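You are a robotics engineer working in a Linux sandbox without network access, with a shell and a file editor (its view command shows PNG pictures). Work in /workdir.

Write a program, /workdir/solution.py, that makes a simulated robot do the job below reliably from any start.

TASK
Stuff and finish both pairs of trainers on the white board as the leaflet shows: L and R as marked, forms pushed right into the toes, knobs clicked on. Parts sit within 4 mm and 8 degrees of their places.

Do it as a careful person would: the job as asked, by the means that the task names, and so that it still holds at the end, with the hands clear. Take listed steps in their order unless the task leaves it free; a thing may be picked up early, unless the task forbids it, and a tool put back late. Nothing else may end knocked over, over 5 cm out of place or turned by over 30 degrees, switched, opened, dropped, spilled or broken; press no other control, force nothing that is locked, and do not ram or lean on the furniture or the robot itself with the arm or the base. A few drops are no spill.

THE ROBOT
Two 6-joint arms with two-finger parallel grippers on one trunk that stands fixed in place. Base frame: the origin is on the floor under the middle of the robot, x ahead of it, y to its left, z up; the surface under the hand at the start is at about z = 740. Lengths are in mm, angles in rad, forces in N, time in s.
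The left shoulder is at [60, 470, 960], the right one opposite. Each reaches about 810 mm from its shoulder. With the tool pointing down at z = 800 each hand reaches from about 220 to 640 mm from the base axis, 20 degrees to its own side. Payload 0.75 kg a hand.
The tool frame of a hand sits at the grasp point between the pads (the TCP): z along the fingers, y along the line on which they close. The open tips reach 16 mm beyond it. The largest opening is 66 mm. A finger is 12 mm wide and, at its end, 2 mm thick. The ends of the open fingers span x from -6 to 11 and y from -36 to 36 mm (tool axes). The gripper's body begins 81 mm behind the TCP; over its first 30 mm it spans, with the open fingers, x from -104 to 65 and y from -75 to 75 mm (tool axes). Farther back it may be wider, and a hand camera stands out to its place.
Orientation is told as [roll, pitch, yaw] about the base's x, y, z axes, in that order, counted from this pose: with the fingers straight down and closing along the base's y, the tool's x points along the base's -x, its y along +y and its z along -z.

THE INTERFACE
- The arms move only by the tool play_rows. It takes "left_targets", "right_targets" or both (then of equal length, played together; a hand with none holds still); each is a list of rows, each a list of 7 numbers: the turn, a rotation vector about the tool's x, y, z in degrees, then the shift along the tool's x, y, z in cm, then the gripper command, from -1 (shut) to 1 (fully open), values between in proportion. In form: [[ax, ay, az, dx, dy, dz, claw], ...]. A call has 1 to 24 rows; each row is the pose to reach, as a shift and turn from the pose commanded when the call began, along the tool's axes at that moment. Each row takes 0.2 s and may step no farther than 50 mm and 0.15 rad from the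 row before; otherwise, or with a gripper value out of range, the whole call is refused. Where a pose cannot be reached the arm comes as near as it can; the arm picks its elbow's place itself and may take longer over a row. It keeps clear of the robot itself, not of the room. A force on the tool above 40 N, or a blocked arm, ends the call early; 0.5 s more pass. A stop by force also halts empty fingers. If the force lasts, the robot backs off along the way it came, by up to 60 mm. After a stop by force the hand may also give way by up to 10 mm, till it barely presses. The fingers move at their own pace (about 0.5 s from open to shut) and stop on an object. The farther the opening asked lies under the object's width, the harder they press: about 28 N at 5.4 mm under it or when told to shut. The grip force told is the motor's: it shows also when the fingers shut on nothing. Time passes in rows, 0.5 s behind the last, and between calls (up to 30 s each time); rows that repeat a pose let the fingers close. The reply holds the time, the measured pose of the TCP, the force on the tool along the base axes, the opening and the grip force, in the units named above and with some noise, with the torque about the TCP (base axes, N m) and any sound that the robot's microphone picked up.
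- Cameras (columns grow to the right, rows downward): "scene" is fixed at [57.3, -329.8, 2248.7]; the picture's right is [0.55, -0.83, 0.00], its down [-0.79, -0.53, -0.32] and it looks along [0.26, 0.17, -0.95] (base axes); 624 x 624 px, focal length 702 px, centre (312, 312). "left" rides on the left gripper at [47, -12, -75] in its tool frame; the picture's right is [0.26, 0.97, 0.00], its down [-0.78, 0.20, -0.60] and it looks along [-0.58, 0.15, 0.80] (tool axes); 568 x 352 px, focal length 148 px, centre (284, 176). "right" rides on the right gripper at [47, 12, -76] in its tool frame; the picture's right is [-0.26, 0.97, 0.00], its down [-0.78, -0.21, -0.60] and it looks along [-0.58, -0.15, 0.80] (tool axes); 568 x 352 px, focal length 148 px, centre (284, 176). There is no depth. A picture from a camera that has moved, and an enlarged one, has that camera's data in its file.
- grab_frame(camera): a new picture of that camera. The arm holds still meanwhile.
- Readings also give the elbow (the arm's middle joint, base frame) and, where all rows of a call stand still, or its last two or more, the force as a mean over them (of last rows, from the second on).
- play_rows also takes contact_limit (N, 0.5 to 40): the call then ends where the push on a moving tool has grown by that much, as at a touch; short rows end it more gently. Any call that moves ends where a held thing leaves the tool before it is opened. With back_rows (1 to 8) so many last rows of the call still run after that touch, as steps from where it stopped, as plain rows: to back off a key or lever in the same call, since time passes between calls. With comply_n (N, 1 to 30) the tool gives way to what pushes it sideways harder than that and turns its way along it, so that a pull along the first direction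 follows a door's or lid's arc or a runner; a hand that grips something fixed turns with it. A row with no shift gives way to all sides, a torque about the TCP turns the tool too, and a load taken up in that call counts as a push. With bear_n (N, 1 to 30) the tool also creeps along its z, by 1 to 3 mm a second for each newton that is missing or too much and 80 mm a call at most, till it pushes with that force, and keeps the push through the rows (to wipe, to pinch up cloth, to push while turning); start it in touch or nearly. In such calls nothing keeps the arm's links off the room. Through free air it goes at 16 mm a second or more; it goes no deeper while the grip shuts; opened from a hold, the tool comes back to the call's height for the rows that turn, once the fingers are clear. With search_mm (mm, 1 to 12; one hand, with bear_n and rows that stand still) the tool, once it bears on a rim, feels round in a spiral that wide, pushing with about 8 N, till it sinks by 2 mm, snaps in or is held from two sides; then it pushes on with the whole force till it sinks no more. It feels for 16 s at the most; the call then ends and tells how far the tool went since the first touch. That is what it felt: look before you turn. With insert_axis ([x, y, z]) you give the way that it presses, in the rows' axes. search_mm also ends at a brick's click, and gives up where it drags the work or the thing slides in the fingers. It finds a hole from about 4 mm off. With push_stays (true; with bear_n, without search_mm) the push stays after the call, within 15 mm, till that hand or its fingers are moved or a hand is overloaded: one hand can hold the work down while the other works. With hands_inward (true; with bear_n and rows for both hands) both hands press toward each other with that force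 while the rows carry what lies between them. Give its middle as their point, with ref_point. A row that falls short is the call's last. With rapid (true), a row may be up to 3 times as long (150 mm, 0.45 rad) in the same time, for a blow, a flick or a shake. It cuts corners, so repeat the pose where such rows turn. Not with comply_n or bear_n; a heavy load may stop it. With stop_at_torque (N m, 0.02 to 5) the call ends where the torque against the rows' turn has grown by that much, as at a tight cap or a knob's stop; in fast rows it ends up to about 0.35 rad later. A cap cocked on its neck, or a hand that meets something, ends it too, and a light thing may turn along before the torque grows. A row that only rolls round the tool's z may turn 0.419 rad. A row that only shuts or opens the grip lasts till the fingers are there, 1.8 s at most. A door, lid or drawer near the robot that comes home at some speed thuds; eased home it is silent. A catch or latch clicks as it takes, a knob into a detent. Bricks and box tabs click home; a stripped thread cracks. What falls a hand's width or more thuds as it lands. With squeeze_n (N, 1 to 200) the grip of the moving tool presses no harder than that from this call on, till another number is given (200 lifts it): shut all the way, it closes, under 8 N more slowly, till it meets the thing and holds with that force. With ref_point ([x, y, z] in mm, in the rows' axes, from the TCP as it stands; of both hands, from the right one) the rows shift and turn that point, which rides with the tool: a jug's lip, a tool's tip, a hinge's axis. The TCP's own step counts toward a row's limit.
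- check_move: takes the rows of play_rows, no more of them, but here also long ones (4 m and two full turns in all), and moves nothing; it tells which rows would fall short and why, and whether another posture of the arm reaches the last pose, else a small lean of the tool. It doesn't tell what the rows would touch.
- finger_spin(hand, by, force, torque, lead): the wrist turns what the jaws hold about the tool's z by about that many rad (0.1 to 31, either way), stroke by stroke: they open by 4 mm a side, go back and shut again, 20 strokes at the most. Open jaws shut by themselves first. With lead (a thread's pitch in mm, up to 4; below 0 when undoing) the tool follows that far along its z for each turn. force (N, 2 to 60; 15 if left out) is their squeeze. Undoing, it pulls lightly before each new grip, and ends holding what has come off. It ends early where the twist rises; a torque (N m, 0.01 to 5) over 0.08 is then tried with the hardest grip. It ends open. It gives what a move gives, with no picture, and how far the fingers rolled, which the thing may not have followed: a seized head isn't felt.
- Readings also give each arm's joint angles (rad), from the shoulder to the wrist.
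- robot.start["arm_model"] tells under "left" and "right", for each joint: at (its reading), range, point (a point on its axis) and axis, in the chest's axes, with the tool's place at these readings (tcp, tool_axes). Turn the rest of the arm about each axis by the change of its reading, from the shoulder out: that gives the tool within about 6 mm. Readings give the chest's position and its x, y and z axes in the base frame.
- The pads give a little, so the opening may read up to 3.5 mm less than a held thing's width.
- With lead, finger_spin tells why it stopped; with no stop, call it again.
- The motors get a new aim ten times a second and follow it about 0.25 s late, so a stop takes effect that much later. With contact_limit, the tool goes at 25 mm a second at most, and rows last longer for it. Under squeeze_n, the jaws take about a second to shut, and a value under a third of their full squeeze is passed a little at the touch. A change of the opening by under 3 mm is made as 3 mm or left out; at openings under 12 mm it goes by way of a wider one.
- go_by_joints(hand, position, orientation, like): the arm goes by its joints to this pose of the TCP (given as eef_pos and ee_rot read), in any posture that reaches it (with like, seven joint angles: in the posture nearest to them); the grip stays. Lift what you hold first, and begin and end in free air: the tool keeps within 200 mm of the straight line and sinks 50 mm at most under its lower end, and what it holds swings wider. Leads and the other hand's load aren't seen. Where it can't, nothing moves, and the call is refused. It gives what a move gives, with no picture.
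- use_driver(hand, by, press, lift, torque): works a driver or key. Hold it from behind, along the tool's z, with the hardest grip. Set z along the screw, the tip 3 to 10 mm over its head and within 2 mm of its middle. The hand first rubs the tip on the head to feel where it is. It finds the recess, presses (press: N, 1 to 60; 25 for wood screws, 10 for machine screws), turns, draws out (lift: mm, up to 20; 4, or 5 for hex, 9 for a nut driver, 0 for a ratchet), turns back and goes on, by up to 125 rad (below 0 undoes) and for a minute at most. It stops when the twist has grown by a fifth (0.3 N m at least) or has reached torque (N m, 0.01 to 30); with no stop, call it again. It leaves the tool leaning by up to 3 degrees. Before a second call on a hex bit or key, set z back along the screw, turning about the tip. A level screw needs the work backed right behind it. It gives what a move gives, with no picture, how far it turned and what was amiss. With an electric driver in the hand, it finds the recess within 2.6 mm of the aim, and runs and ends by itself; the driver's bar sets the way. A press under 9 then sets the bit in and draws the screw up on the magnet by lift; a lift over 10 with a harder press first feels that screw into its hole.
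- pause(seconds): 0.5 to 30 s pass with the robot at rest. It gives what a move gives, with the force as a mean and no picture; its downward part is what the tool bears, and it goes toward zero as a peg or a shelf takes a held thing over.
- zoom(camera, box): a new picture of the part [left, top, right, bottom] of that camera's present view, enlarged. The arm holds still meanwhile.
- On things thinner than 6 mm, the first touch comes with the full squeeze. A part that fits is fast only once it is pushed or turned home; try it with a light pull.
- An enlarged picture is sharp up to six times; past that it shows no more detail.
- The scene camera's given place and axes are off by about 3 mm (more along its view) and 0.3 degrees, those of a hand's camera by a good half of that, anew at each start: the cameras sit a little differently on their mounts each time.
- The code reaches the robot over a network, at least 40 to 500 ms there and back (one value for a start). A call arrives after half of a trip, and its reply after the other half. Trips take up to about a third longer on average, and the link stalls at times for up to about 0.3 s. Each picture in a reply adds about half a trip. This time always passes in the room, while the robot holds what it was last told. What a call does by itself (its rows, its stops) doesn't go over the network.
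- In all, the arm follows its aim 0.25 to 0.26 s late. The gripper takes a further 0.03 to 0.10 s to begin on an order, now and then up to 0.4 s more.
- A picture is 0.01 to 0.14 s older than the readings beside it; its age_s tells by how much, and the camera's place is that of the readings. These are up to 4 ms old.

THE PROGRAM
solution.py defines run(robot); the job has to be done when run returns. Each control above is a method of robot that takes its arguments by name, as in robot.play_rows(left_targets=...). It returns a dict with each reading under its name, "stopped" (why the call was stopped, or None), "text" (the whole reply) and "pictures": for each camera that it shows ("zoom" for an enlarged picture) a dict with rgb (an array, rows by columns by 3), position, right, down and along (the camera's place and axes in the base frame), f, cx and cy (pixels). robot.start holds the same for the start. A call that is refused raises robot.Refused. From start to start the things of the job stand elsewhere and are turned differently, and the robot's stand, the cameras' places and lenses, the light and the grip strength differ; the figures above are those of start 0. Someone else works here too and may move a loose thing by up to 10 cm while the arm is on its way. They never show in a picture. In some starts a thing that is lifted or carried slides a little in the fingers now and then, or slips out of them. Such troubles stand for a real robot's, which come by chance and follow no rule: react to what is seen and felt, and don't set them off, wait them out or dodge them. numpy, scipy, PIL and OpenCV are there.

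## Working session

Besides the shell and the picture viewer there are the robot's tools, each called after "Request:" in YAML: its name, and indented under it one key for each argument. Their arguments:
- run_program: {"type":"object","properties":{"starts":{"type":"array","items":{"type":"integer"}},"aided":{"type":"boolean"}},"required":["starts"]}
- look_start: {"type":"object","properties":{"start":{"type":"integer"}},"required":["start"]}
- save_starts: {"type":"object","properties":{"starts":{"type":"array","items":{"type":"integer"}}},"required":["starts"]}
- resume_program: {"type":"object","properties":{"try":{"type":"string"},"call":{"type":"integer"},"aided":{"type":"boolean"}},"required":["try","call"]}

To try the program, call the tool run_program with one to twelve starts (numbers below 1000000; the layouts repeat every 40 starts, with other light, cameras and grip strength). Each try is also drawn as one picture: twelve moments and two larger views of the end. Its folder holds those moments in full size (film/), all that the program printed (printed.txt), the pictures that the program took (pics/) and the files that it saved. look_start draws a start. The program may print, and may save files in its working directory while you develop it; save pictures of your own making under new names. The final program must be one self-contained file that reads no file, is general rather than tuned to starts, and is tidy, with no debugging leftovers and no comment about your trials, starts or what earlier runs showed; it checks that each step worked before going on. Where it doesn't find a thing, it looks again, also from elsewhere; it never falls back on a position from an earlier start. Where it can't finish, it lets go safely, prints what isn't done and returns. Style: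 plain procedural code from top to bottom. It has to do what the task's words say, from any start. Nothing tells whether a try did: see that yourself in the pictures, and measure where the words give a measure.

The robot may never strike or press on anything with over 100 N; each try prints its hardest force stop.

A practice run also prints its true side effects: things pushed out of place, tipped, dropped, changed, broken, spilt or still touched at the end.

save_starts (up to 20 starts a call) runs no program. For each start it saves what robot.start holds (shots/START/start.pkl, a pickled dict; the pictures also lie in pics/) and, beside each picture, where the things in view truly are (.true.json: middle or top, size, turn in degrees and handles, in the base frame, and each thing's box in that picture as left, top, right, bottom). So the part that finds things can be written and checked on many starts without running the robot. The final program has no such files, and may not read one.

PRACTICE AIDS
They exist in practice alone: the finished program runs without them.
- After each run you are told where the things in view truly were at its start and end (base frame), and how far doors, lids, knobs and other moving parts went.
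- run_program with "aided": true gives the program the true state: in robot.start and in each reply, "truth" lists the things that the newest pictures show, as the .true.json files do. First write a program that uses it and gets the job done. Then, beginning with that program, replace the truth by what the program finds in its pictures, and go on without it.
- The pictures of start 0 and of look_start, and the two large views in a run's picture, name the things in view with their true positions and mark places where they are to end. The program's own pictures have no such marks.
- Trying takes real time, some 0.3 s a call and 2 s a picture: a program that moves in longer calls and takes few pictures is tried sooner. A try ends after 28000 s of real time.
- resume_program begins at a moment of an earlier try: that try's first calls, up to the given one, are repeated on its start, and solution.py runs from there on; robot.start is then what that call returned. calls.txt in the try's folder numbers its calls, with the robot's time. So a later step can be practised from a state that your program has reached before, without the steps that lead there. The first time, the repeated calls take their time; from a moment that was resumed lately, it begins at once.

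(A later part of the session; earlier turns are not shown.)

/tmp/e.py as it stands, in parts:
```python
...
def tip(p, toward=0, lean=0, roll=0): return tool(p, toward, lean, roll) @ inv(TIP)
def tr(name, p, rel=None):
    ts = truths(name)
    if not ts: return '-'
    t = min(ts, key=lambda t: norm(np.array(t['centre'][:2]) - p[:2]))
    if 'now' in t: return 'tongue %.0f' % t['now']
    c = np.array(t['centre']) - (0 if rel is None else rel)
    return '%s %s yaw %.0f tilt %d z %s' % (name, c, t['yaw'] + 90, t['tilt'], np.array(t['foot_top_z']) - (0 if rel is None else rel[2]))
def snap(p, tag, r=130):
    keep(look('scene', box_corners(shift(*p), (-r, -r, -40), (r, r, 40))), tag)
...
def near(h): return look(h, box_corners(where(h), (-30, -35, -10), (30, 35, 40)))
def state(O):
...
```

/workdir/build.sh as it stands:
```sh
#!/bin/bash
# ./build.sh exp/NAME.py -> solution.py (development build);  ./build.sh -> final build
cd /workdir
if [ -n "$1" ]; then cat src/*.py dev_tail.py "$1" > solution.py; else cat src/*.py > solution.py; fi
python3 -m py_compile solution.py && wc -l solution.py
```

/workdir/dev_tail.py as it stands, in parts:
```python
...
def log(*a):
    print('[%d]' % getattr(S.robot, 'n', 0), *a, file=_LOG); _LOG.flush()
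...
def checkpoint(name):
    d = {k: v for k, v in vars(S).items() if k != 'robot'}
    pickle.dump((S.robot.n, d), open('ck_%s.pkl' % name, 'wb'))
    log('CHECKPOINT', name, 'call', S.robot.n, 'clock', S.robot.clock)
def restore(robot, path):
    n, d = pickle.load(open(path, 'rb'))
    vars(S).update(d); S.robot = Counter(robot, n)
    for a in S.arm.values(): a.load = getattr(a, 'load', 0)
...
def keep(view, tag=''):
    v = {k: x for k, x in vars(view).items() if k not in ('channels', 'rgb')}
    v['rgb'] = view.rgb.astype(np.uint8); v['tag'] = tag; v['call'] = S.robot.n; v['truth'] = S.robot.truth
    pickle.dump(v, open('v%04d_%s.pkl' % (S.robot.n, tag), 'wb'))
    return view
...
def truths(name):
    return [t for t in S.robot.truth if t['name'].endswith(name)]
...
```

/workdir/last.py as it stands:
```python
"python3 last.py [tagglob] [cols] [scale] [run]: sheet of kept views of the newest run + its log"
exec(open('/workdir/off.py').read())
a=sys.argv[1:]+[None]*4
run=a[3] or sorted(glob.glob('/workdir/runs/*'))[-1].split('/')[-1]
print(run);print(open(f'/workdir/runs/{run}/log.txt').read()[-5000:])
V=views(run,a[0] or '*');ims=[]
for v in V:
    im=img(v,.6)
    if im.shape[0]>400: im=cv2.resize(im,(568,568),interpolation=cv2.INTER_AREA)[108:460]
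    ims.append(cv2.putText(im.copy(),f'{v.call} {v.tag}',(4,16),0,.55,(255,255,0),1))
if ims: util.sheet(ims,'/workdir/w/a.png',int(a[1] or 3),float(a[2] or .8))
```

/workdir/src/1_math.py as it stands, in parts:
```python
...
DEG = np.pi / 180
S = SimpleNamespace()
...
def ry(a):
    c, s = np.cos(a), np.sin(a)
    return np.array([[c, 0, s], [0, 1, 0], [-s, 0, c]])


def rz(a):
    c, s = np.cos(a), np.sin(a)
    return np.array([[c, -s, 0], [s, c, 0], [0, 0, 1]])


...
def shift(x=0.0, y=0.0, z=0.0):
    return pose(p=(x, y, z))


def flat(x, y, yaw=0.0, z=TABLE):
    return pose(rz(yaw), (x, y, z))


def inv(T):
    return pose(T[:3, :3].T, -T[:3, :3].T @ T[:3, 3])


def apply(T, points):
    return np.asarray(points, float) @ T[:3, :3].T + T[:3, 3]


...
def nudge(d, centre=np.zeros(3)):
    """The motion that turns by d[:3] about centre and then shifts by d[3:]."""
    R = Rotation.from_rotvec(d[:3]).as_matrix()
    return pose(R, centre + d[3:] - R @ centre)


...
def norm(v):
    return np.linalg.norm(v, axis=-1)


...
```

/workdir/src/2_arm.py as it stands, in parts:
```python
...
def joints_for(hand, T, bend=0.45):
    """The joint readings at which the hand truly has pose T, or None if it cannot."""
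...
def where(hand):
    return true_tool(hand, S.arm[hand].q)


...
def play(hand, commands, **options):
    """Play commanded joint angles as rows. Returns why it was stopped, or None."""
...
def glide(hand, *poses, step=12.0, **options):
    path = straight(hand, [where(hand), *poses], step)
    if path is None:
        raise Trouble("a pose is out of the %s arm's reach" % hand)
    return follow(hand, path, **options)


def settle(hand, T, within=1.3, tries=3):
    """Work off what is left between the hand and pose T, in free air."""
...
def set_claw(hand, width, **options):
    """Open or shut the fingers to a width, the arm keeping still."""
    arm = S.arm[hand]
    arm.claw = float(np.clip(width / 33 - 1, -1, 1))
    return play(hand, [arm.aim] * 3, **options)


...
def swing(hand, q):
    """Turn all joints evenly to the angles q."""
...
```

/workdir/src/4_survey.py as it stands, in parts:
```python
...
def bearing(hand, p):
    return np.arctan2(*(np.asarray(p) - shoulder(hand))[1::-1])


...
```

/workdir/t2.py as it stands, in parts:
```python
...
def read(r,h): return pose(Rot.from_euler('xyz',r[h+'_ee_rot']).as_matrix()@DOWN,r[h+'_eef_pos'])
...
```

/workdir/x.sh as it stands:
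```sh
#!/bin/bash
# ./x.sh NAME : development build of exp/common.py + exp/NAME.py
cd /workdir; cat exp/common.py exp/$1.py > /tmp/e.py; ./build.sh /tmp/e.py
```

```bash
cd /workdir && python3 last.py '*' 4 0.6
```

```text
023_start0
[93] down [-67.35  -1.73  50.01] form c [-36.   1.  34.] yaw 0 tilt 0  origin (-36,18) z [18. 50.] | shoe [0. 0. 0.] yaw 1 tilt 0 | tongue -0
[95]   drag [-40.74  -3.39  50.29] form c [-23.   0.  34.] yaw 0 tilt 0  origin (-23,18) z [19. 50.] | shoe [0. 0. 0.] yaw 1 tilt 0 | tongue -0
[98] down [-67.97   0.24  50.07] form c [-22.  -1.  34.] yaw 0 tilt 0  origin (-22,18) z [19. 50.] | shoe [0. 0. 0.] yaw 1 tilt 0 | tongue -0
[100]   drag [-39.63  -2.47  50.37] form c [-15.  -2.  34.] yaw 0 tilt 0  origin (-15,18) z [19. 50.] | shoe [2. 0. 0.] yaw 1 tilt 0 | tongue 0
[103] down [-66.86  -0.56  49.9 ] form c [-15.  -2.  34.] yaw 1 tilt 0  origin (-15,18) z [18. 50.] | shoe [2. 0. 0.] yaw 1 tilt 0 | tongue 0
[105]   drag [-40.58  -3.55  50.1 ] form c [-8. -3. 34.] yaw 1 tilt 0  origin (-8,18) z [19. 50.] | shoe [ 6. -2.  0.] yaw 2 tilt 0 | tongue 0
[108] down [-67.47  -1.15  44.82] form c [-8. -4. 35.] yaw 1 tilt 1  origin (-8,19) z [19. 52.] | shoe [ 5. -3.  1.] yaw 1 tilt 1 | tongue 1
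[108] CHECKPOINT behind call 108 clock 173.0
[110] (-60, 38, 5) None [-62.24  -1.93  43.33] form c [-4. -3. 35.] yaw 1 tilt 0  origin (-4,19) z [19. 51.] | shoe [ 5. -3.  0.] yaw 1 tilt 0 | tongue 1
[112] (-45, 32, 15) None [-44.84  -3.12  38.82] form c [13. -5. 35.] yaw 1 tilt 0  origin (13,19) z [19. 51.] | shoe [ 6. -2.  0.] yaw 1 tilt 0 | tongue 1
[114] (-33, 27, 20) None [-35.91  -5.58  36.89] form c [20. -6. 35.] yaw 2 tilt 0  origin (20,19) z [19. 50.] | shoe [ 6. -3.  0.] yaw 2 tilt 0 | tongue 1
[116] form c [21. -5. 35.] yaw 1 tilt 0  origin (21,19) z [19. 50.] | shoe [ 6. -2.  0.] yaw 2 tilt 0 | tongue 1
```

```bash
cd /workdir && cat > exp/e15.py <<'EOF'
def experiment(robot):
    restore(robot, '/workdir/runs/023_start0/ck_behind.pkl')
    h = 'left'; arm = S.arm[h]
    B = S.board @ flat(9, 146.5, 0, 8); O = np.array([496, 110.5, 748.])
    def at(x, z, L=0, y=0, roll=0): return B @ tip([x, y, z], 0, L * DEG, roll * DEG)
    def tp(): return apply(inv(B), apply(where(h), [4, 0, 16]))
    for s in ((-72, 46, 0), (-42, 46, 10), (-48, 46, 10), (-48, 28, 15), (-36, 28, 20), (-31, 28, 20), (-27, 31, 20), (-22, 42, 20), (-14, 43, 22), (-8, 43, 24), (-3, 43, 24), (2, 43, 24), (7, 43, 24), (12, 43, 24)):
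        st = glide(h, at(*s), step=3)
        keep(near(h), 'in'); log(s, st, tp(), state(O))
        if st or norm(where(h)[:3, 3] - at(*s)[:3, 3]) > 12: break
    glide(h, at(-35, 45, 20), at(-45, 110, 15), step=6)
    keep(near(h), 'out'); log(state(O))
EOF
./x.sh e15
```

```text
716 solution.py
```

Request:
resume_program:
  try: "023_start0"
  call: 108
  aided: true

```text
start 0: the program ran to its end; ended at 194 s after 22 calls; force stops 0; side effects: none; picture: runs/024_start0/film.png
truly, at the start (base frame, mm): small black trainer middle [519.0, -297.0, 787.0], turned -91.0 degrees; small shoe form middle [325.0, 401.0, 756.0], turned 115.0 degrees; small black trainer middle [537.0, 396.0, 787.0], turned -108.0 degrees; small shoe form middle [346.0, 266.0, 756.0], turned -178.0 degrees; small orange trainer middle [518.0, 232.0, 787.0], turned -83.0 degrees; small shoe form middle [343.0, -305.0, 756.0], turned -3.0 degrees; small orange trainer middle [615.0, -448.0, 787.0], turned 75.0 degrees; small shoe form middle [412.0, -503.0, 756.0], turned -51.0 degrees; black size ring middle [330.0, -93.0, 747.0], turned 17.0 degrees; orange size ring middle [291.0, -39.0, 747.0], turned -9.0 degrees; yellow lot card middle [306.0, -212.0, 782.0], turned -7.0 degrees; lacing knob middle [340.0, 165.0, 746.0], turned -17.0 degrees; lacing knob middle [315.0, 103.0, 746.0], turned -178.0 degrees; lacing knob middle [274.0, 27.0, 746.0], turned -160.0 degrees; lacing knob middle [344.0, -41.0, 746.0], turned 88.0 degrees; small orange left trainer tongue middle [520.0, 233.0, 805.0], turned to 0.0 degrees (shut -40.0, open 75.0)
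truly, at the end (base frame, mm): small black trainer middle [519.0, -297.0, 787.0], turned -91.0 degrees; small shoe form middle [325.0, 401.0, 756.0], turned 115.0 degrees; small black trainer middle [537.0, 396.0, 787.0], turned -108.0 degrees; small shoe form middle [530.0, 111.0, 784.0], turned -87.0 degrees; small orange trainer middle [498.0, 112.0, 798.0], turned -86.0 degrees; small shoe form middle [343.0, -305.0, 756.0], turned -3.0 degrees; small orange trainer middle [615.0, -448.0, 787.0], turned 75.0 degrees; small shoe form middle [412.0, -503.0, 756.0], turned -51.0 degrees; black size ring middle [330.0, -93.0, 747.0], turned 17.0 degrees; orange size ring middle [291.0, -39.0, 747.0], turned -9.0 degrees; yellow lot card middle [306.0, -212.0, 782.0], turned -7.0 degrees; lacing knob middle [340.0, 165.0, 746.0], turned -17.0 degrees; lacing knob middle [315.0, 103.0, 746.0], turned -178.0 degrees; lacing knob middle [274.0, 27.0, 746.0], turned -160.0 degrees; lacing knob middle [344.0, -41.0, 746.0], turned 88.0 degrees; small orange left trainer tongue middle [501.0, 113.0, 816.0], turned to 2.2 degrees (shut -40.0, open 75.0)
truly, parts that move: small orange left trainer tongue turns from -40 (shut) to 75 (open) degrees: 0 at the start, -0.1 to 14.4 on the way, 2.2 at the end
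```

```bash
cd /workdir && python3 last.py '*' 4 0.6
```

```text
024_start0
[110] (-72, 46, 0) None [-72.51   0.95  45.05] form c [-13.   -0.5  35. ] yaw 1 tilt 0  origin (-13,19) z [19. 51.] | shoe [0.  0.5 0. ] yaw 1 tilt 0 | tongue 1
[112] (-42, 46, 10) None [-42.25  -0.14  45.27] form c [15.  -1.5 35. ] yaw 0 tilt 0  origin (15,19) z [19. 51.] | shoe [0.  0.5 0. ] yaw 1 tilt 0 | tongue 1
[114] (-48, 46, 10) None [-46.7    0.5   45.65] form c [15.  -1.5 35. ] yaw 0 tilt 0  origin (15,19) z [19. 51.] | shoe [0.  0.5 0. ] yaw 1 tilt 0 | tongue 1
[116] (-48, 28, 15) None [-47.8    0.26  28.7 ] form c [15.  -1.5 35. ] yaw 0 tilt 0  origin (15,19) z [19. 51.] | shoe [0.  0.5 0. ] yaw 1 tilt 0 | tongue 1
[118] (-36, 28, 20) None [-36.93  -0.26  26.87] form c [20.  -1.5 35. ] yaw 0 tilt 0  origin (20,19) z [19. 50.] | shoe [0.  0.5 0. ] yaw 1 tilt 0 | tongue 1
[120] (-31, 28, 20) None [-31.65   0.05  27.98] form c [25.  -0.5 35. ] yaw 0 tilt 0  origin (25,19) z [19. 50.] | shoe [0.  0.5 0. ] yaw 1 tilt 0 | tongue 1
[122] (-27, 31, 20) None [-28.43   0.44  30.25] form c [28.  -0.5 35. ] yaw 0 tilt 0  origin (28,19) z [19. 50.] | shoe [0.  0.5 0. ] yaw 1 tilt 0 | tongue 1
[124] (-22, 42, 20) None [-25.02  -0.92  42.47] form c [31.  -1.5 35. ] yaw 1 tilt 1  origin (31,19) z [18. 52.] | shoe [ 1.  -0.5  1. ] yaw 2 tilt 1 | tongue 14
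[126] (-14, 43, 22) None [-20.91  -5.71  44.57] form c [34.  -3.5 38. ] yaw 2 tilt 5  origin (33,22) z [18. 59.] | shoe [ 3.  -3.5  6. ] yaw 3 tilt 5 | tongue 10
[128] (-8, 43, 24) None [-18.94  -8.39  45.22] form c [36.  -4.5 38. ] yaw 2 tilt 6  origin (34,22) z [17. 59.] | shoe [ 3.  -5.5  6. ] yaw 3 tilt 6 | tongue 11
[130] form c [34.   0.5 36. ] yaw 3 tilt 3  origin (33,20) z [17. 55.] | shoe [2.  1.5 3. ] yaw 4 tilt 3 | tongue 2
```

```bash
cd /workdir
cat > exp/e16.py <<'EOF'
def experiment(robot):
    restore(robot, '/workdir/runs/016_start0/ck_out.pkl')
    h = 'left'; arm = S.arm[h]
    B = S.board @ flat(4, 149, 0, 8); O = np.array([491, 113, 748.])
    set_claw(h, 40)
    G = B @ tip([41.4 + 5, 0, 66.5], 0, 35 * DEG)
    glide(h, shift(z=50) @ G, G, step=8); settle(h, G); set_claw(h, 0); log(arm.width)
    glide(h, shift(z=130) @ G)
    c = apply(shift(z=130) @ B, [41, 0, 66])
    def report(tag):
        snap(c, tag); f = min(truths('form'), key=lambda t: -t['centre'][2]); s = min(truths('trainer'), key=lambda t: -t['centre'][2])
        d = np.array(f['centre']) - s['centre']; a = s['tilt'] * DEG
        log(tag, f['centre'], f['tilt'], s['centre'], s['tilt'], 'rel', d @ ry(a))
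    report('flat')
    for a in (20, 35, 50, 65, 80):
        T = shift(-a * 0.6, 0, 0) @ nudge(np.r_[0, a * DEG, 0, 0, 0, 0], c) @ shift(z=130) @ G
        glide(h, T); report('t%d' % a)
    for i in range(3):
        play(h, [joints_for(h, shift(z=25) @ T), joints_for(h, T)] * 2); report('shake')
    glide(h, shift(z=130) @ G); report('flat')
    glide(h, shift(z=25) @ G); glide(h, G, step=5); set_claw(h, 40); glide(h, shift(z=60) @ G)
    near(h); log(state(O))
EOF
./x.sh e16
```

```text
726 solution.py
```

Request:
resume_program:
  try: "016_start0"
  call: 89
  aided: true

```text
start 0: the program ran to its end; ended at 154 s after 8 calls; force stops 0; side effects: kids orange left is still touched; kids form1 does not stay where it was left; kids orange left does not stay where it was left; picture: runs/025_start0/film.png
truly, at the start (base frame, mm): small black trainer middle [519.0, -297.0, 787.0], turned -91.0 degrees; small shoe form middle [325.0, 401.0, 756.0], turned 115.0 degrees; small black trainer middle [537.0, 396.0, 787.0], turned -108.0 degrees; small shoe form middle [346.0, 266.0, 756.0], turned -178.0 degrees; small orange trainer middle [518.0, 232.0, 787.0], turned -83.0 degrees; small shoe form middle [343.0, -305.0, 756.0], turned -3.0 degrees; small orange trainer middle [615.0, -448.0, 787.0], turned 75.0 degrees; small shoe form middle [412.0, -503.0, 756.0], turned -51.0 degrees; black size ring middle [330.0, -93.0, 747.0], turned 17.0 degrees; orange size ring middle [291.0, -39.0, 747.0], turned -9.0 degrees; yellow lot card middle [306.0, -212.0, 782.0], turned -7.0 degrees; lacing knob middle [340.0, 165.0, 746.0], turned -17.0 degrees; lacing knob middle [315.0, 103.0, 746.0], turned -178.0 degrees; lacing knob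 middle [274.0, 27.0, 746.0], turned -160.0 degrees; lacing knob middle [344.0, -41.0, 746.0], turned 88.0 degrees; small orange left trainer tongue middle [520.0, 233.0, 805.0], turned to 0.0 degrees (shut -40.0, open 75.0)
truly, at the end (base frame, mm): small black trainer middle [519.0, -297.0, 787.0], turned -91.0 degrees; small shoe form middle [325.0, 401.0, 756.0], turned 115.0 degrees; small black trainer middle [537.0, 396.0, 787.0], turned -108.0 degrees; small shoe form middle [438.0, 114.0, 923.0], turned -90.0 degrees; small orange trainer middle [476.0, 113.0, 930.0], turned -89.0 degrees; small shoe form middle [343.0, -305.0, 756.0], turned -3.0 degrees; small orange trainer middle [615.0, -448.0, 787.0], turned 75.0 degrees; small shoe form middle [412.0, -503.0, 756.0], turned -51.0 degrees; black size ring middle [330.0, -93.0, 747.0], turned 17.0 degrees; orange size ring middle [291.0, -39.0, 747.0], turned -9.0 degrees; yellow lot card middle [306.0, -212.0, 782.0], turned -7.0 degrees; lacing knob middle [340.0, 165.0, 746.0], turned -17.0 degrees; lacing knob middle [315.0, 103.0, 746.0], turned -178.0 degrees; lacing knob middle [274.0, 27.0, 746.0], turned -160.0 degrees; lacing knob middle [344.0, -41.0, 746.0], turned 88.0 degrees; small orange left trainer tongue middle [481.0, 114.0, 946.0], turned to 0.0 degrees (shut -40.0, open 75.0)
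truly, parts that move: small orange left trainer tongue turns from -40 (shut) to 75 (open) degrees: 0 at the start, -0.1 to 0 on the way, 0 at the end
experiment(robot)
    ~~~~~~~~~~^^^^^^^
  File "solution.py", line 721, in experiment
    glide(h, T); report('t%d' % a)
    ~~~~~^^^^^^
  File "solution.py", line 263, in glide
    raise Trouble("a pose is out of the %s arm's reach" % hand)
<run_path>.Trouble: a pose is out of the left arm's reach
```

```bash
cd /workdir && python3 last.py '*' 4 0.6
```

```text
025_start0
[93] 20.7
[95] flat [460.0, 116.0, 897.0] 9 [493.0, 115.0, 915.0] 9 rel [-29.78   1.   -22.94]
[97] t20 [438.0, 114.0, 923.0] 10 [476.0, 113.0, 930.0] 10 rel [-36.21   1.   -13.49]
Traceback (most recent call last):
  File "solution.py", line 673, in run
    experiment(robot)
    ~~~~~~~~~~^^^^^^^
  File "solution.py", line 721, in experiment
    glide(h, T); report('t%d' % a)
    ~~~~~^^^^^^
  File "solution.py", line 263, in glide
    raise Trouble("a pose is out of the %s arm's reach" % hand)
<run_path>.Trouble: a pose is out of the left arm's reach
```

```bash
cd /workdir && cat > exp/e16.py <<'EOF'
def experiment(robot):
    restore(robot, '/workdir/runs/016_start0/ck_out.pkl')
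    h = 'left'; arm = S.arm[h]
    B = S.board @ flat(4, 149, 0, 8); O = np.array([491, 113, 748.])
    set_claw(h, 40)
    G = B @ tip([41.4, 0, 66], 0, 0)
    glide(h, shift(z=50) @ G, G, step=8); settle(h, G); set_claw(h, 0); log(arm.width)
    glide(h, shift(z=130) @ G)
    c = apply(shift(z=130) @ B, [41, 0, 66])
    def report(tag):
        snap(c, tag); f = max(truths('form'), key=lambda t: t['centre'][2]); s = max(truths('trainer'), key=lambda t: t['centre'][2])
        d = np.array(f['centre']) - s['centre']; a = s['tilt'] * DEG
        log(tag, f['centre'], f['tilt'], s['centre'], s['tilt'], s['yaw'], 'rel', d @ (rz((s['yaw'] + 90) * DEG) @ ry(a)), arm.q)
    report('flat')
    b = bearing(h, c); c = c + [-60, 0, 40]
    sgn = 1 if abs(joints_for(h, tip(c, b, 0, 150 * DEG))[5]) < 5 else -1
    for a in (0, 30, 50, 70, 90):
        T = tip(c, b, a * DEG, 160 * DEG)
        swing(h, joints_for(h, T)); report('t%d' % a)
    for i in range(3):
        play(h, [joints_for(h, shift(z=35) @ T), joints_for(h, T)] * 2); report('shake')
    swing(h, joints_for(h, tip(c, b, 0, 160 * DEG)))
    swing(h, joints_for(h, shift(z=130) @ G)); report('flat')
    glide(h, shift(z=25) @ G); glide(h, G, step=5); set_claw(h, 40); glide(h, shift(z=60) @ G)
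    near(h); log(state(O))
EOF
./x.sh e16
```

```text
729 solution.py
```

Request:
resume_program:
  try: "016_start0"
  call: 89
  aided: true

```text
start 0: the program ran to its end; ended at 151 s after 6 calls; force stops 0; side effects: kids orange left is still touched; picture: runs/026_start0/film.png
truly, at the start (base frame, mm): small black trainer middle [519.0, -297.0, 787.0], turned -91.0 degrees; small shoe form middle [325.0, 401.0, 756.0], turned 115.0 degrees; small black trainer middle [537.0, 396.0, 787.0], turned -108.0 degrees; small shoe form middle [346.0, 266.0, 756.0], turned -178.0 degrees; small orange trainer middle [518.0, 232.0, 787.0], turned -83.0 degrees; small shoe form middle [343.0, -305.0, 756.0], turned -3.0 degrees; small orange trainer middle [615.0, -448.0, 787.0], turned 75.0 degrees; small shoe form middle [412.0, -503.0, 756.0], turned -51.0 degrees; black size ring middle [330.0, -93.0, 747.0], turned 17.0 degrees; orange size ring middle [291.0, -39.0, 747.0], turned -9.0 degrees; yellow lot card middle [306.0, -212.0, 782.0], turned -7.0 degrees; lacing knob middle [340.0, 165.0, 746.0], turned -17.0 degrees; lacing knob middle [315.0, 103.0, 746.0], turned -178.0 degrees; lacing knob middle [274.0, 27.0, 746.0], turned -160.0 degrees; lacing knob middle [344.0, -41.0, 746.0], turned 88.0 degrees; small orange left trainer tongue middle [520.0, 233.0, 805.0], turned to 0.0 degrees (shut -40.0, open 75.0)
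truly, at the end (base frame, mm): small black trainer middle [519.0, -297.0, 787.0], turned -91.0 degrees; small shoe form middle [325.0, 401.0, 756.0], turned 115.0 degrees; small black trainer middle [537.0, 396.0, 787.0], turned -108.0 degrees; small shoe form middle [455.0, 114.0, 783.0], turned -90.0 degrees; small orange trainer middle [491.0, 113.0, 795.0], turned -89.0 degrees; small shoe form middle [343.0, -305.0, 756.0], turned -3.0 degrees; small orange trainer middle [615.0, -448.0, 787.0], turned 75.0 degrees; small shoe form middle [412.0, -503.0, 756.0], turned -51.0 degrees; black size ring middle [330.0, -93.0, 747.0], turned 17.0 degrees; orange size ring middle [291.0, -39.0, 747.0], turned -9.0 degrees; yellow lot card middle [306.0, -212.0, 782.0], turned -7.0 degrees; lacing knob middle [340.0, 165.0, 746.0], turned -17.0 degrees; lacing knob middle [315.0, 103.0, 746.0], turned -178.0 degrees; lacing knob middle [274.0, 27.0, 746.0], turned -160.0 degrees; lacing knob middle [344.0, -41.0, 746.0], turned 88.0 degrees; small orange left trainer tongue middle [493.0, 114.0, 812.0], turned to -0.1 degrees (shut -40.0, open 75.0)
truly, parts that move: small orange left trainer tongue turns from -40 (shut) to 75 (open) degrees: 0 at the start, -0.1 to 0 on the way, -0.1 at the end
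robot)
    ~~~~~~~~~~^^^^^^^
  File "solution.py", line 712, in experiment
    glide(h, shift(z=130) @ G)
    ~~~~~^^^^^^^^^^^^^^^^^^^^^
  File "solution.py", line 263, in glide
    raise Trouble("a pose is out of the %s arm's reach" % hand)
<run_path>.Trouble: a pose is out of the left arm's reach
```

```bash
cd /workdir && python3 last.py '*' 4 0.6
```

```text
026_start0
[95] 18.7
Traceback (most recent call last):
  File "solution.py", line 673, in run
    experiment(robot)
    ~~~~~~~~~~^^^^^^^
  File "solution.py", line 712, in experiment
    glide(h, shift(z=130) @ G)
    ~~~~~^^^^^^^^^^^^^^^^^^^^^
  File "solution.py", line 263, in glide
    raise Trouble("a pose is out of the %s arm's reach" % hand)
<run_path>.Trouble: a pose is out of the left arm's reach
```

```bash
cd /workdir && python3 - <<'EOF'
s=open('exp/e16.py').read()
s=s.replace("G = B @ tip([41.4, 0, 66], 0, 0)","G = B @ tip([41.4+2, 0, 66], 0, 15 * DEG)")
s=s.replace("glide(h, shift(z=130) @ G)\n    c","glide(h, shift(z=30) @ G, shift(-100, 50, 130) @ G)\n    c").replace("c = c + [-60, 0, 40]","c = c + [-130, 60, 40]")
s=s.replace("    sgn = 1 if abs(joints_for(h, tip(c, b, 0, 150 * DEG))[5]) < 5 else -1\n","")
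s=s.replace("swing(h, joints_for(h, shift(z=130) @ G)); report('flat')\n    glide(h, shift(z=25)","swing(h, joints_for(h, shift(-100, 50, 130) @ G)); report('flat')\n    glide(h, shift(z=30)")
s=s.replace("(0, 30, 50, 70, 90)","(10, 30, 50, 70, 90)").replace("tip(c, b, 0, 160","tip(c, b, 0.2, 160")
open('exp/e16.py','w').write(s)
EOF
./x.sh e16
```

```text
728 solution.py
```

Request:
resume_program:
  try: "016_start0"
  call: 89
  aided: true

```text
start 0: the program ran to its end; ended at 158 s after 9 calls; force stops 0; side effects: kids orange left is still touched; picture: runs/027_start0/film.png
truly, at the start (base frame, mm): small black trainer middle [519.0, -297.0, 787.0], turned -91.0 degrees; small shoe form middle [325.0, 401.0, 756.0], turned 115.0 degrees; small black trainer middle [537.0, 396.0, 787.0], turned -108.0 degrees; small shoe form middle [346.0, 266.0, 756.0], turned -178.0 degrees; small orange trainer middle [518.0, 232.0, 787.0], turned -83.0 degrees; small shoe form middle [343.0, -305.0, 756.0], turned -3.0 degrees; small orange trainer middle [615.0, -448.0, 787.0], turned 75.0 degrees; small shoe form middle [412.0, -503.0, 756.0], turned -51.0 degrees; black size ring middle [330.0, -93.0, 747.0], turned 17.0 degrees; orange size ring middle [291.0, -39.0, 747.0], turned -9.0 degrees; yellow lot card middle [306.0, -212.0, 782.0], turned -7.0 degrees; lacing knob middle [340.0, 165.0, 746.0], turned -17.0 degrees; lacing knob middle [315.0, 103.0, 746.0], turned -178.0 degrees; lacing knob middle [274.0, 27.0, 746.0], turned -160.0 degrees; lacing knob middle [344.0, -41.0, 746.0], turned 88.0 degrees; small orange left trainer tongue middle [520.0, 233.0, 805.0], turned to 0.0 degrees (shut -40.0, open 75.0)
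truly, at the end (base frame, mm): small black trainer middle [519.0, -297.0, 787.0], turned -91.0 degrees; small shoe form middle [325.0, 401.0, 756.0], turned 115.0 degrees; small black trainer middle [537.0, 396.0, 787.0], turned -108.0 degrees; small shoe form middle [440.0, 118.0, 999.0], turned 38.0 degrees; small orange trainer middle [428.0, 139.0, 994.0], turned 38.0 degrees; small shoe form middle [343.0, -305.0, 756.0], turned -3.0 degrees; small orange trainer middle [615.0, -448.0, 787.0], turned 75.0 degrees; small shoe form middle [412.0, -503.0, 756.0], turned -51.0 degrees; black size ring middle [330.0, -93.0, 747.0], turned 17.0 degrees; orange size ring middle [291.0, -39.0, 747.0], turned -9.0 degrees; yellow lot card middle [306.0, -212.0, 782.0], turned -7.0 degrees; lacing knob middle [340.0, 165.0, 746.0], turned -17.0 degrees; lacing knob middle [315.0, 103.0, 746.0], turned -178.0 degrees; lacing knob middle [274.0, 27.0, 746.0], turned -160.0 degrees; lacing knob middle [344.0, -41.0, 746.0], turned 88.0 degrees; small orange left trainer tongue middle [418.0, 148.0, 1006.0], turned to 0.3 degrees (shut -40.0, open 75.0)
truly, parts that move: small orange left trainer tongue turns from -40 (shut) to 75 (open) degrees: 0 at the start, -0.1 to 0.3 on the way, 0.3 at the end
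2, in experiment
    swing(h, joints_for(h, T)); report('t%d' % a)
    ~~~~~^^^^^^^^^^^^^^^^^^^^^
  File "solution.py", line 299, in swing
    fine = [now + (q - now) * t for t in np.linspace(0, 1, 121)]
                   ~~^~~~~
TypeError: unsupported operand type(s) for -: 'NoneType' and 'float'
```

```bash
cd /workdir && python3 last.py '*' 4 0.6
```

```text
027_start0
[92] 21.8
[94] flat [354.0, 162.0, 910.0] 1 [390.0, 163.0, 922.0] 1 -89.0 rel [-35.8   -0.37 -12.63] [ 0.74  0.31  1.52 -0.13  1.11  0.8 ]
[96] t10 [451.0, 106.0, 982.0] 24 [429.0, 137.0, 978.0] 24 35.0 rel [-36.35  -0.24 -11.81] [0.69 0.17 1.57 0.06 1.21 2.85]
[98] t30 [441.0, 118.0, 1000.0] 44 [428.0, 139.0, 994.0] 44 38.0 rel [-21.83   2.68 -12.74] [ 0.71 -0.03  1.91 -0.    0.72  2.92]
Traceback (most recent call last):
  File "solution.py", line 673, in run
    experiment(robot)
    ~~~~~~~~~~^^^^^^^
  File "solution.py", line 722, in experiment
    swing(h, joints_for(h, T)); report('t%d' % a)
    ~~~~~^^^^^^^^^^^^^^^^^^^^^
  File "solution.py", line 299, in swing
    fine = [now + (q - now) * t for t in np.linspace(0, 1, 121)]
                   ~~^~~~~
TypeError: unsupported operand type(s) for -: 'NoneType' and 'float'
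```

```bash
cd /workdir && python3 - <<'EOF'
s=open('exp/e16.py').read()
a=s.index("    for a in (10"); b=s.index("    swing(h, joints_for(h, tip(c, b, 0.2")
s=s[:a]+'''    q = joints_for(h, tip(c, b, 30 * DEG, 160 * DEG)); swing(h, q)
    for d in (0.3, 0.5):
        swing(h, q - [0, 0, 0, 0, d, 0]); report('t')
    q = q - [0, 0, 0, 0, d, 0]
    for i in range(2):
        play(h, [q - [0, 0.07, 0, 0, 0, 0], q] * 2); report('shake')
'''+s[b:]
open('exp/e16.py','w').write(s)
EOF
./x.sh e16
```

```text
729 solution.py
```

Request:
resume_program:
  try: "016_start0"
  call: 89
  aided: true

```text
start 0: the program ran to its end; ended at 177 s after 22 calls; force stops 0; side effects: none; picture: runs/028_start0/film.png
truly, at the start (base frame, mm): small black trainer middle [519.0, -297.0, 787.0], turned -91.0 degrees; small shoe form middle [325.0, 401.0, 756.0], turned 115.0 degrees; small black trainer middle [537.0, 396.0, 787.0], turned -108.0 degrees; small shoe form middle [346.0, 266.0, 756.0], turned -178.0 degrees; small orange trainer middle [518.0, 232.0, 787.0], turned -83.0 degrees; small shoe form middle [343.0, -305.0, 756.0], turned -3.0 degrees; small orange trainer middle [615.0, -448.0, 787.0], turned 75.0 degrees; small shoe form middle [412.0, -503.0, 756.0], turned -51.0 degrees; black size ring middle [330.0, -93.0, 747.0], turned 17.0 degrees; orange size ring middle [291.0, -39.0, 747.0], turned -9.0 degrees; yellow lot card middle [306.0, -212.0, 782.0], turned -7.0 degrees; lacing knob middle [340.0, 165.0, 746.0], turned -17.0 degrees; lacing knob middle [315.0, 103.0, 746.0], turned -178.0 degrees; lacing knob middle [274.0, 27.0, 746.0], turned -160.0 degrees; lacing knob middle [344.0, -41.0, 746.0], turned 88.0 degrees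; small orange left trainer tongue middle [520.0, 233.0, 805.0], turned to 0.0 degrees (shut -40.0, open 75.0)
truly, at the end (base frame, mm): small black trainer middle [519.0, -297.0, 787.0], turned -91.0 degrees; small shoe form middle [325.0, 401.0, 756.0], turned 115.0 degrees; small black trainer middle [537.0, 396.0, 787.0], turned -108.0 degrees; small shoe form middle [539.0, 110.0, 783.0], turned -80.0 degrees; small orange trainer middle [490.0, 113.0, 795.0], turned -88.0 degrees; small shoe form middle [343.0, -305.0, 756.0], turned -3.0 degrees; small orange trainer middle [615.0, -448.0, 787.0], turned 75.0 degrees; small shoe form middle [412.0, -503.0, 756.0], turned -51.0 degrees; black size ring middle [330.0, -93.0, 747.0], turned 17.0 degrees; orange size ring middle [291.0, -39.0, 747.0], turned -9.0 degrees; yellow lot card middle [306.0, -212.0, 782.0], turned -7.0 degrees; lacing knob middle [340.0, 165.0, 746.0], turned -17.0 degrees; lacing knob middle [315.0, 103.0, 746.0], turned -178.0 degrees; lacing knob middle [274.0, 27.0, 746.0], turned -160.0 degrees; lacing knob middle [344.0, -41.0, 746.0], turned 88.0 degrees; small orange left trainer tongue middle [493.0, 114.0, 813.0], turned to 1.6 degrees (shut -40.0, open 75.0)
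truly, parts that move: small orange left trainer tongue turns from -40 (shut) to 75 (open) degrees: 0 at the start, -0.1 to 2.1 on the way, 1.6 at the end
```

```bash
cd /workdir && python3 last.py '*' 4 0.6
```

```text
028_start0
[92] 21.8
[94] flat [354.0, 163.0, 910.0] 1 [390.0, 163.0, 922.0] 1 -89.0 rel [-35.78   0.63 -12.63] [ 0.74  0.31  1.51 -0.13  1.12  0.8 ]
[97] t [459.0, 124.0, 1004.0] 61 [456.0, 105.0, 1051.0] 61 39.0 rel [ 47.35 -14.29 -11.52] [ 0.72 -0.03  1.91  0.01  0.42  2.91]
[99] t [478.0, 103.0, 1042.0] 73 [468.0, 90.0, 1090.0] 73 40.0 rel [ 46.93 -16.02 -10.66] [ 0.72 -0.03  1.91 -0.01  0.22  2.92]
[101] shake [479.0, 103.0, 1039.0] 73 [470.0, 90.0, 1087.0] 73 41.0 rel [ 47.04 -15.32 -10.3 ] [ 0.72 -0.02  1.91 -0.02  0.22  2.94]
[103] shake [477.0, 104.0, 1041.0] 73 [467.0, 92.0, 1089.0] 73 41.0 rel [ 46.63 -15.42 -11.65] [ 0.72 -0.03  1.92 -0.02  0.21  2.94]
[106] flat [441.0, 158.0, 910.0] 0 [392.0, 161.0, 923.0] 0 -87.0 rel [ 48.78  -5.56 -13.  ] [ 0.74  0.31  1.51 -0.13  1.11  0.83]
[111] form c [48. -3. 35.] yaw 10 tilt 0  origin (48,19) z [19. 50.] | shoe [-1.  0.  0.] yaw 2 tilt 0 | tongue 2
```

```bash
cd /workdir
cat > exp/e15.py <<'EOF'
def experiment(robot):
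    restore(robot, '/workdir/runs/023_start0/ck_behind.pkl')
    h = 'left'; arm = S.arm[h]
    B = S.board @ flat(9, 146.5, 0, 8); O = np.array([496, 110.5, 748.])
    def at(x, z, L=0, y=0, roll=180): return B @ tip([x, y, z], 0, L * DEG, roll * DEG)
    def tp(): return apply(inv(B), apply(where(h), [4, 0, 16]))
    glide(h, at(-72, 46, 0, 0, 0), at(-42, 46, 10, 0, 0), step=4); glide(h, at(-48, 50, 10, 0, 0), at(-50, 130, 15, 0, 0))
    swing(h, joints_for(h, at(-50, 130, 15)))
    glide(h, at(-47, 80, 10), at(-45, 24, 10), step=8)
    checkpoint('low')
    def arc(u, over):
        a = u * 28 * DEG; L = 22 + 16 * u
        E = np.array([22 - 45.5 * np.cos(a) + over, 64 + 45.5 * np.sin(a)])
        l = L * DEG; s, f = 37.5, 17
        return (E[0] + s * np.sin(l) - f * np.cos(l), E[1] - s * np.cos(l) - f * np.sin(l), L)
    for s in ((-32, 23, 21), arc(0, 1.5), arc(.25, 1.5), arc(.5, 1.5), arc(.75, 1.5), arc(1, 1.5), arc(1, 4), arc(1, 7)):
        st = glide(h, at(*s), step=3)
        keep(near(h), 'in'); log(np.array(s), st, tp(), state(O))
        if st or norm(where(h)[:3, 3] - at(*s)[:3, 3]) > 8: break
    glide(h, at(-35, 48, 22), at(-45, 110, 15), step=6)
    keep(near(h), 'out'); log(state(O))
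EOF
./x.sh e15
```

```text
725 solution.py
```

Request:
resume_program:
  try: "023_start0"
  call: 108
  aided: true

```text
start 0: the program ran to its end; ended at 206 s after 23 calls; force stops 0; side effects: none; picture: runs/029_start0/film.png
truly, at the start (base frame, mm): small black trainer middle [519.0, -297.0, 787.0], turned -91.0 degrees; small shoe form middle [325.0, 401.0, 756.0], turned 115.0 degrees; small black trainer middle [537.0, 396.0, 787.0], turned -108.0 degrees; small shoe form middle [346.0, 266.0, 756.0], turned -178.0 degrees; small orange trainer middle [518.0, 232.0, 787.0], turned -83.0 degrees; small shoe form middle [343.0, -305.0, 756.0], turned -3.0 degrees; small orange trainer middle [615.0, -448.0, 787.0], turned 75.0 degrees; small shoe form middle [412.0, -503.0, 756.0], turned -51.0 degrees; black size ring middle [330.0, -93.0, 747.0], turned 17.0 degrees; orange size ring middle [291.0, -39.0, 747.0], turned -9.0 degrees; yellow lot card middle [306.0, -212.0, 782.0], turned -7.0 degrees; lacing knob middle [340.0, 165.0, 746.0], turned -17.0 degrees; lacing knob middle [315.0, 103.0, 746.0], turned -178.0 degrees; lacing knob middle [274.0, 27.0, 746.0], turned -160.0 degrees; lacing knob middle [344.0, -41.0, 746.0], turned 88.0 degrees; small orange left trainer tongue middle [520.0, 233.0, 805.0], turned to 0.0 degrees (shut -40.0, open 75.0)
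truly, at the end (base frame, mm): small black trainer middle [519.0, -297.0, 787.0], turned -91.0 degrees; small shoe form middle [325.0, 401.0, 756.0], turned 115.0 degrees; small black trainer middle [537.0, 396.0, 787.0], turned -108.0 degrees; small shoe form middle [543.0, 109.0, 783.0], turned -92.0 degrees; small orange trainer middle [496.0, 111.0, 795.0], turned -89.0 degrees; small shoe form middle [343.0, -305.0, 756.0], turned -3.0 degrees; small orange trainer middle [615.0, -448.0, 787.0], turned 75.0 degrees; small shoe form middle [412.0, -503.0, 756.0], turned -51.0 degrees; black size ring middle [330.0, -93.0, 747.0], turned 17.0 degrees; orange size ring middle [291.0, -39.0, 747.0], turned -9.0 degrees; yellow lot card middle [306.0, -212.0, 782.0], turned -7.0 degrees; lacing knob middle [340.0, 165.0, 746.0], turned -17.0 degrees; lacing knob middle [315.0, 103.0, 746.0], turned -178.0 degrees; lacing knob middle [274.0, 27.0, 746.0], turned -160.0 degrees; lacing knob middle [344.0, -41.0, 746.0], turned 88.0 degrees; small orange left trainer tongue middle [498.0, 111.0, 813.0], turned to 2.4 degrees (shut -40.0, open 75.0)
truly, parts that move: small orange left trainer tongue turns from -40 (shut) to 75 (open) degrees: 0 at the start, 0 to 22.6 on the way, 2.4 at the end
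```

```bash
cd /workdir && python3 last.py '*' 3 0.7
```

```text
029_start0
[113] CHECKPOINT low call 113 clock 187.7
[115] [-32  23  21] None [-29.22  -1.62  30.43] form c [24.  -1.5 35. ] yaw 0 tilt 0  origin (24,19) z [19. 50.] | shoe [0.  0.5 0. ] yaw 1 tilt 0 | tongue 1
[117] [-23.71  22.86  22.  ] None [-22.54  -1.42  24.59] form c [29.  -1.5 35. ] yaw -1 tilt 0  origin (29,19) z [19. 50.] | shoe [0.  0.5 0. ] yaw 1 tilt 0 | tongue 1
[119] [-20.5   28.39  26.  ] None [-20.13  -0.47  28.88] form c [31.  -1.5 35. ] yaw -2 tilt 0  origin (31,19) z [19. 51.] | shoe [-1.   0.5  0. ] yaw 1 tilt 0 | tongue 1
[121] [-16.62  34.03  30.  ] None [-16.8   -0.82  33.94] form c [34.  -2.5 35. ] yaw -2 tilt 1  origin (34,19) z [19. 51.] | shoe [-1.   0.5  0. ] yaw 1 tilt 0 | tongue 1
[123] [-12.1   39.71  34.  ] None [-12.92  -0.63  39.53] form c [37.  -1.5 37. ] yaw -2 tilt 3  origin (36,21) z [18. 56.] | shoe [-1.   0.5  0. ] yaw 1 tilt 0 | tongue 6
[125] [-6.98 45.34 38.  ] None [-7.4  -0.75 44.99] form c [43.  -1.5 38. ] yaw -2 tilt 4  origin (42,22) z [18. 57.] | shoe [-1.   0.5  0. ] yaw 1 tilt 0 | tongue 15
[127] [-4.48 45.34 38.  ] None [-5.91 -0.23 44.98] form c [47.  -1.5 36. ] yaw -2 tilt 3  origin (46,20) z [18. 55.] | shoe [0.  0.5 0. ] yaw 1 tilt 0 | tongue 19
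[129] [-1.48 45.34 38.  ] None [-3.1  -3.18 45.41] form c [48.  -2.5 37. ] yaw -1 tilt 4  origin (47,21) z [18. 57.] | shoe [0.  0.5 0. ] yaw 1 tilt 0 | tongue 23
[131] form c [47.  -1.5 35. ] yaw -2 tilt 0  origin (47,19) z [19. 50.] | shoe [0.  0.5 0. ] yaw 1 tilt 0 | tongue 2
```

View /workdir/w/a.png

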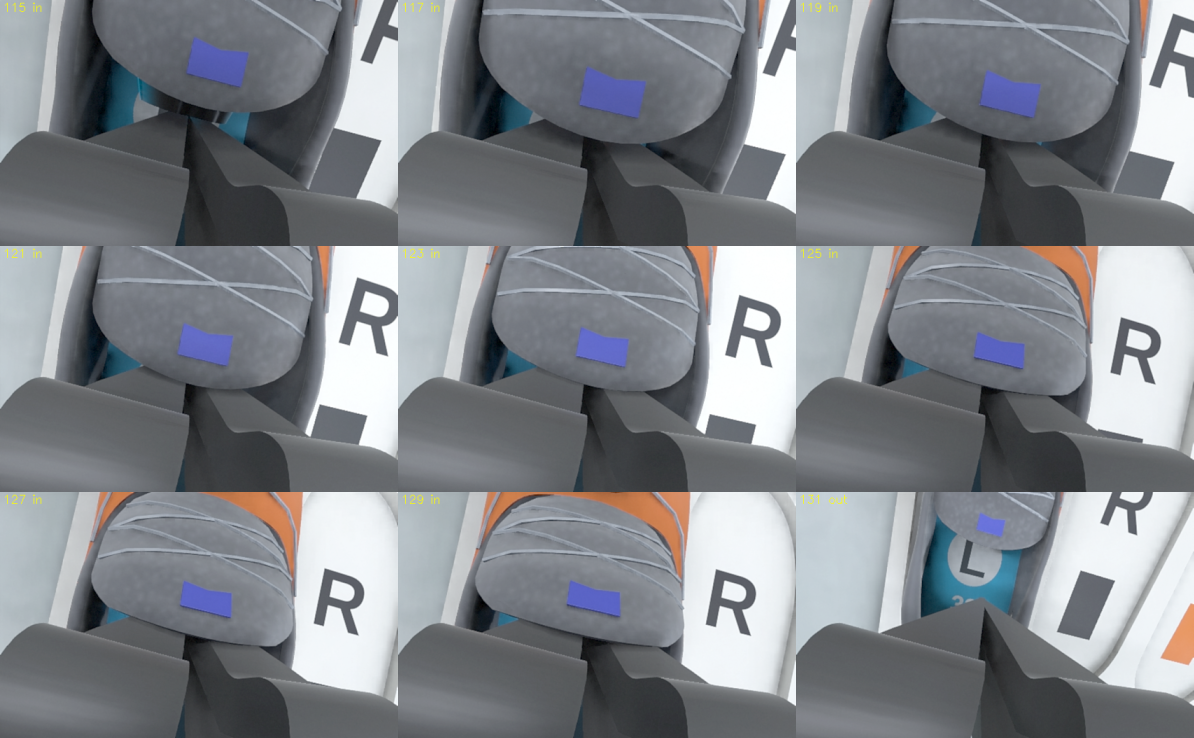

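```bash
cd /workdir
cat > exp/e17.py <<'EOF'
def experiment(robot):
    restore(robot, '/workdir/runs/029_start0/ck_low.pkl')
    h = 'left'; arm = S.arm[h]
    B = S.board @ flat(9, 146.5, 0, 8); O = np.array([496, 110.5, 748.])
    def at(x, z, L=0, y=0, roll=180): return B @ tip([x, y, z], 0, L * DEG, roll * DEG)
    def tp(): return apply(inv(B), apply(where(h), [4, 0, 16]))
    glide(h, at(-50, 30, 10), at(-48, 43, 12), at(-30, 43, 26), step=4)
    for s in ((-20, 43, 34), (-16, 43, 36), (-12, 43, 38), (-8, 43, 38), (-4, 43, 38), (0, 43, 38), (3, 43, 38), (6, 43, 38)):
        st = glide(h, at(*s), step=3)
        near(h); log(np.array(s), st, tp(), state(O))
        if st or norm(where(h)[:3, 3] - at(*s)[:3, 3]) > 8: break
    glide(h, at(-35, 48, 22), at(-45, 110, 15), step=6)
    keep(near(h), 'out'); log(state(O))
EOF
./x.sh e17
```

```text
717 solution.py
```

Request:
resume_program:
  try: "029_start0"
  call: 113
  aided: true

```text
start 0: the program ran to its end; ended at 204 s after 13 calls; force stops 0; side effects: none; picture: runs/030_start0/film.png
truly, at the start (base frame, mm): small black trainer middle [519.0, -297.0, 787.0], turned -91.0 degrees; small shoe form middle [325.0, 401.0, 756.0], turned 115.0 degrees; small black trainer middle [537.0, 396.0, 787.0], turned -108.0 degrees; small shoe form middle [346.0, 266.0, 756.0], turned -178.0 degrees; small orange trainer middle [518.0, 232.0, 787.0], turned -83.0 degrees; small shoe form middle [343.0, -305.0, 756.0], turned -3.0 degrees; small orange trainer middle [615.0, -448.0, 787.0], turned 75.0 degrees; small shoe form middle [412.0, -503.0, 756.0], turned -51.0 degrees; black size ring middle [330.0, -93.0, 747.0], turned 17.0 degrees; orange size ring middle [291.0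, -39.0, 747.0], turned -9.0 degrees; yellow lot card middle [306.0, -212.0, 782.0], turned -7.0 degrees; lacing knob middle [340.0, 165.0, 746.0], turned -17.0 degrees; lacing knob middle [315.0, 103.0, 746.0], turned -178.0 degrees; lacing knob middle [274.0, 27.0, 746.0], turned -160.0 degrees; lacing knob middle [344.0, -41.0, 746.0], turned 88.0 degrees; small orange left trainer tongue middle [520.0, 233.0, 805.0], turned to 0.0 degrees (shut -40.0, open 75.0)
truly, at the end (base frame, mm): small black trainer middle [519.0, -297.0, 787.0], turned -91.0 degrees; small shoe form middle [325.0, 401.0, 756.0], turned 115.0 degrees; small black trainer middle [537.0, 396.0, 787.0], turned -108.0 degrees; small shoe form middle [538.0, 108.0, 783.0], turned -87.0 degrees; small orange trainer middle [496.0, 110.0, 795.0], turned -88.0 degrees; small shoe form middle [343.0, -305.0, 756.0], turned -3.0 degrees; small orange trainer middle [615.0, -448.0, 787.0], turned 75.0 degrees; small shoe form middle [412.0, -503.0, 756.0], turned -51.0 degrees; black size ring middle [330.0, -93.0, 747.0], turned 17.0 degrees; orange size ring middle [291.0, -39.0, 747.0], turned -9.0 degrees; yellow lot card middle [306.0, -212.0, 782.0], turned -7.0 degrees; lacing knob middle [340.0, 165.0, 746.0], turned -17.0 degrees; lacing knob middle [315.0, 103.0, 746.0], turned -178.0 degrees; lacing knob middle [274.0, 27.0, 746.0], turned -160.0 degrees; lacing knob middle [344.0, -41.0, 746.0], turned 88.0 degrees; small orange left trainer tongue middle [498.0, 111.0, 813.0], turned to 2.5 degrees (shut -40.0, open 75.0)
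truly, parts that move: small orange left trainer tongue turns from -40 (shut) to 75 (open) degrees: 0 at the start, -1.9 to 3.6 on the way, 2.5 at the end
```

```bash
cd /workdir && python3 last.py '*' 3 0.7
```

```text
030_start0
[116] [-20  43  34] None [-21.07  -1.01  42.25] form c [33.  -0.5 34. ] yaw 0 tilt 0  origin (33,18) z [18. 51.] | shoe [-4.   0.5  0. ] yaw 1 tilt 0 | tongue -2
[118] [-16  43  36] None [-16.68  -0.17  42.77] form c [38.  -0.5 34. ] yaw -1 tilt 1  origin (38,18) z [18. 51.] | shoe [-1.   1.5  0. ] yaw 0 tilt 1 | tongue -0
[120] [-12  43  38] None [-14.92  -2.23  43.91] form c [39.  -1.5 35. ] yaw 0 tilt 1  origin (39,19) z [18. 52.] | shoe [0.  0.5 0. ] yaw 0 tilt 1 | tongue 1
[122] [-8 43 38] None [-13.97  -3.93  43.66] form c [40.  -2.5 35. ] yaw 1 tilt 1  origin (40,19) z [18. 52.] | shoe [ 0.  -0.5  1. ] yaw 1 tilt 1 | tongue 1
[124] [-4 43 38] None [-12.24  -7.07  43.98] form c [42.  -3.5 36. ] yaw 3 tilt 2  origin (41,20) z [18. 53.] | shoe [ 0.  -2.5  2. ] yaw 2 tilt 2 | tongue 4
[126] form c [42.  -2.5 35. ] yaw 3 tilt 0  origin (42,19) z [19. 50.] | shoe [ 0.  -0.5  0. ] yaw 2 tilt 0 | tongue 2
```

```bash
cd /workdir && cat > exp/e18.py <<'EOF'
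def experiment(robot):
    restore(robot, '/workdir/runs/009_start0/ck_shoe.pkl')
    h = 'left'; arm = S.arm[h]
    B = S.board @ flat(2, 149.5, 0, 8); O = np.array([489, 114, 748.])
    def at(x, z, L=0, y=0, roll=180): return B @ tip([x, y, z], 0, L * DEG, roll * DEG)
    def tp(): return apply(inv(B), apply(where(h), [4, 0, 16]))
    def sx():
        near(h); s = min(truths('trainer'), key=lambda t: norm(np.array(t['centre'][:2]) - O[:2])); return s['centre'][0] - O[0], s['tilt']
    set_claw(h, 0)
    for roll, cases in ((180, ((70, 0), (55, 0), (40, 0), (25, 0), (43, 15), (25, 15), (43, 28), (28, 24), (45, 36))), (0, ((70, 0), (55, 0), (40, 0), (25, 0), (43, 15), (25, 15), (45, 25)))):
        swing(h, joints_for(h, at(-40, 140, 10, 0, roll)))
        for z, L in cases:
            glide(h, at(15, 110, 10, 0, roll), at(15, 72, 10, 0, roll), at(31, 72, 10, 0, roll), step=8); x0, _ = sx(); p0 = tp()
            l = L * DEG; s = (80 - z) / np.cos(l); guess = -89 + x0 + (80 - z) * np.tan(l) + (5 + .4 * s) / np.cos(l)
            glide(h, at(15, 72, 10, 0, roll), at(10, 110, 10, 0, roll), at(-45, 100, 5, 0, roll), at(max(-45, min(guess + 14, -33)), z, min(L, 12), 0, roll))
            out = ''
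            for d in (14, 10, 6, 2, -2, -6):
                glide(h, at(guess + d, z, L, 0, roll), step=4); x1, t = sx()
                if x1 <= x0 - 2: break
            p = tp(); rel = np.array([-89.5 + x1 - p[0], 80 - p[2]])
            log(roll, z, L, 'shoe', x0, x1, t, 'tip', p, 'd', d, 's %.1f b %.1f' % (-rel[0] * np.sin(l) + rel[1] * np.cos(l), -rel[0] * np.cos(l) - rel[1] * np.sin(l)), 'post', p0[0] - x0, tr('tongue', O))
            glide(h, at(-45, 70, 10, 0, roll), at(-45, 110, 10, 0, roll))
EOF
./x.sh e18
```

```text
726 solution.py
```

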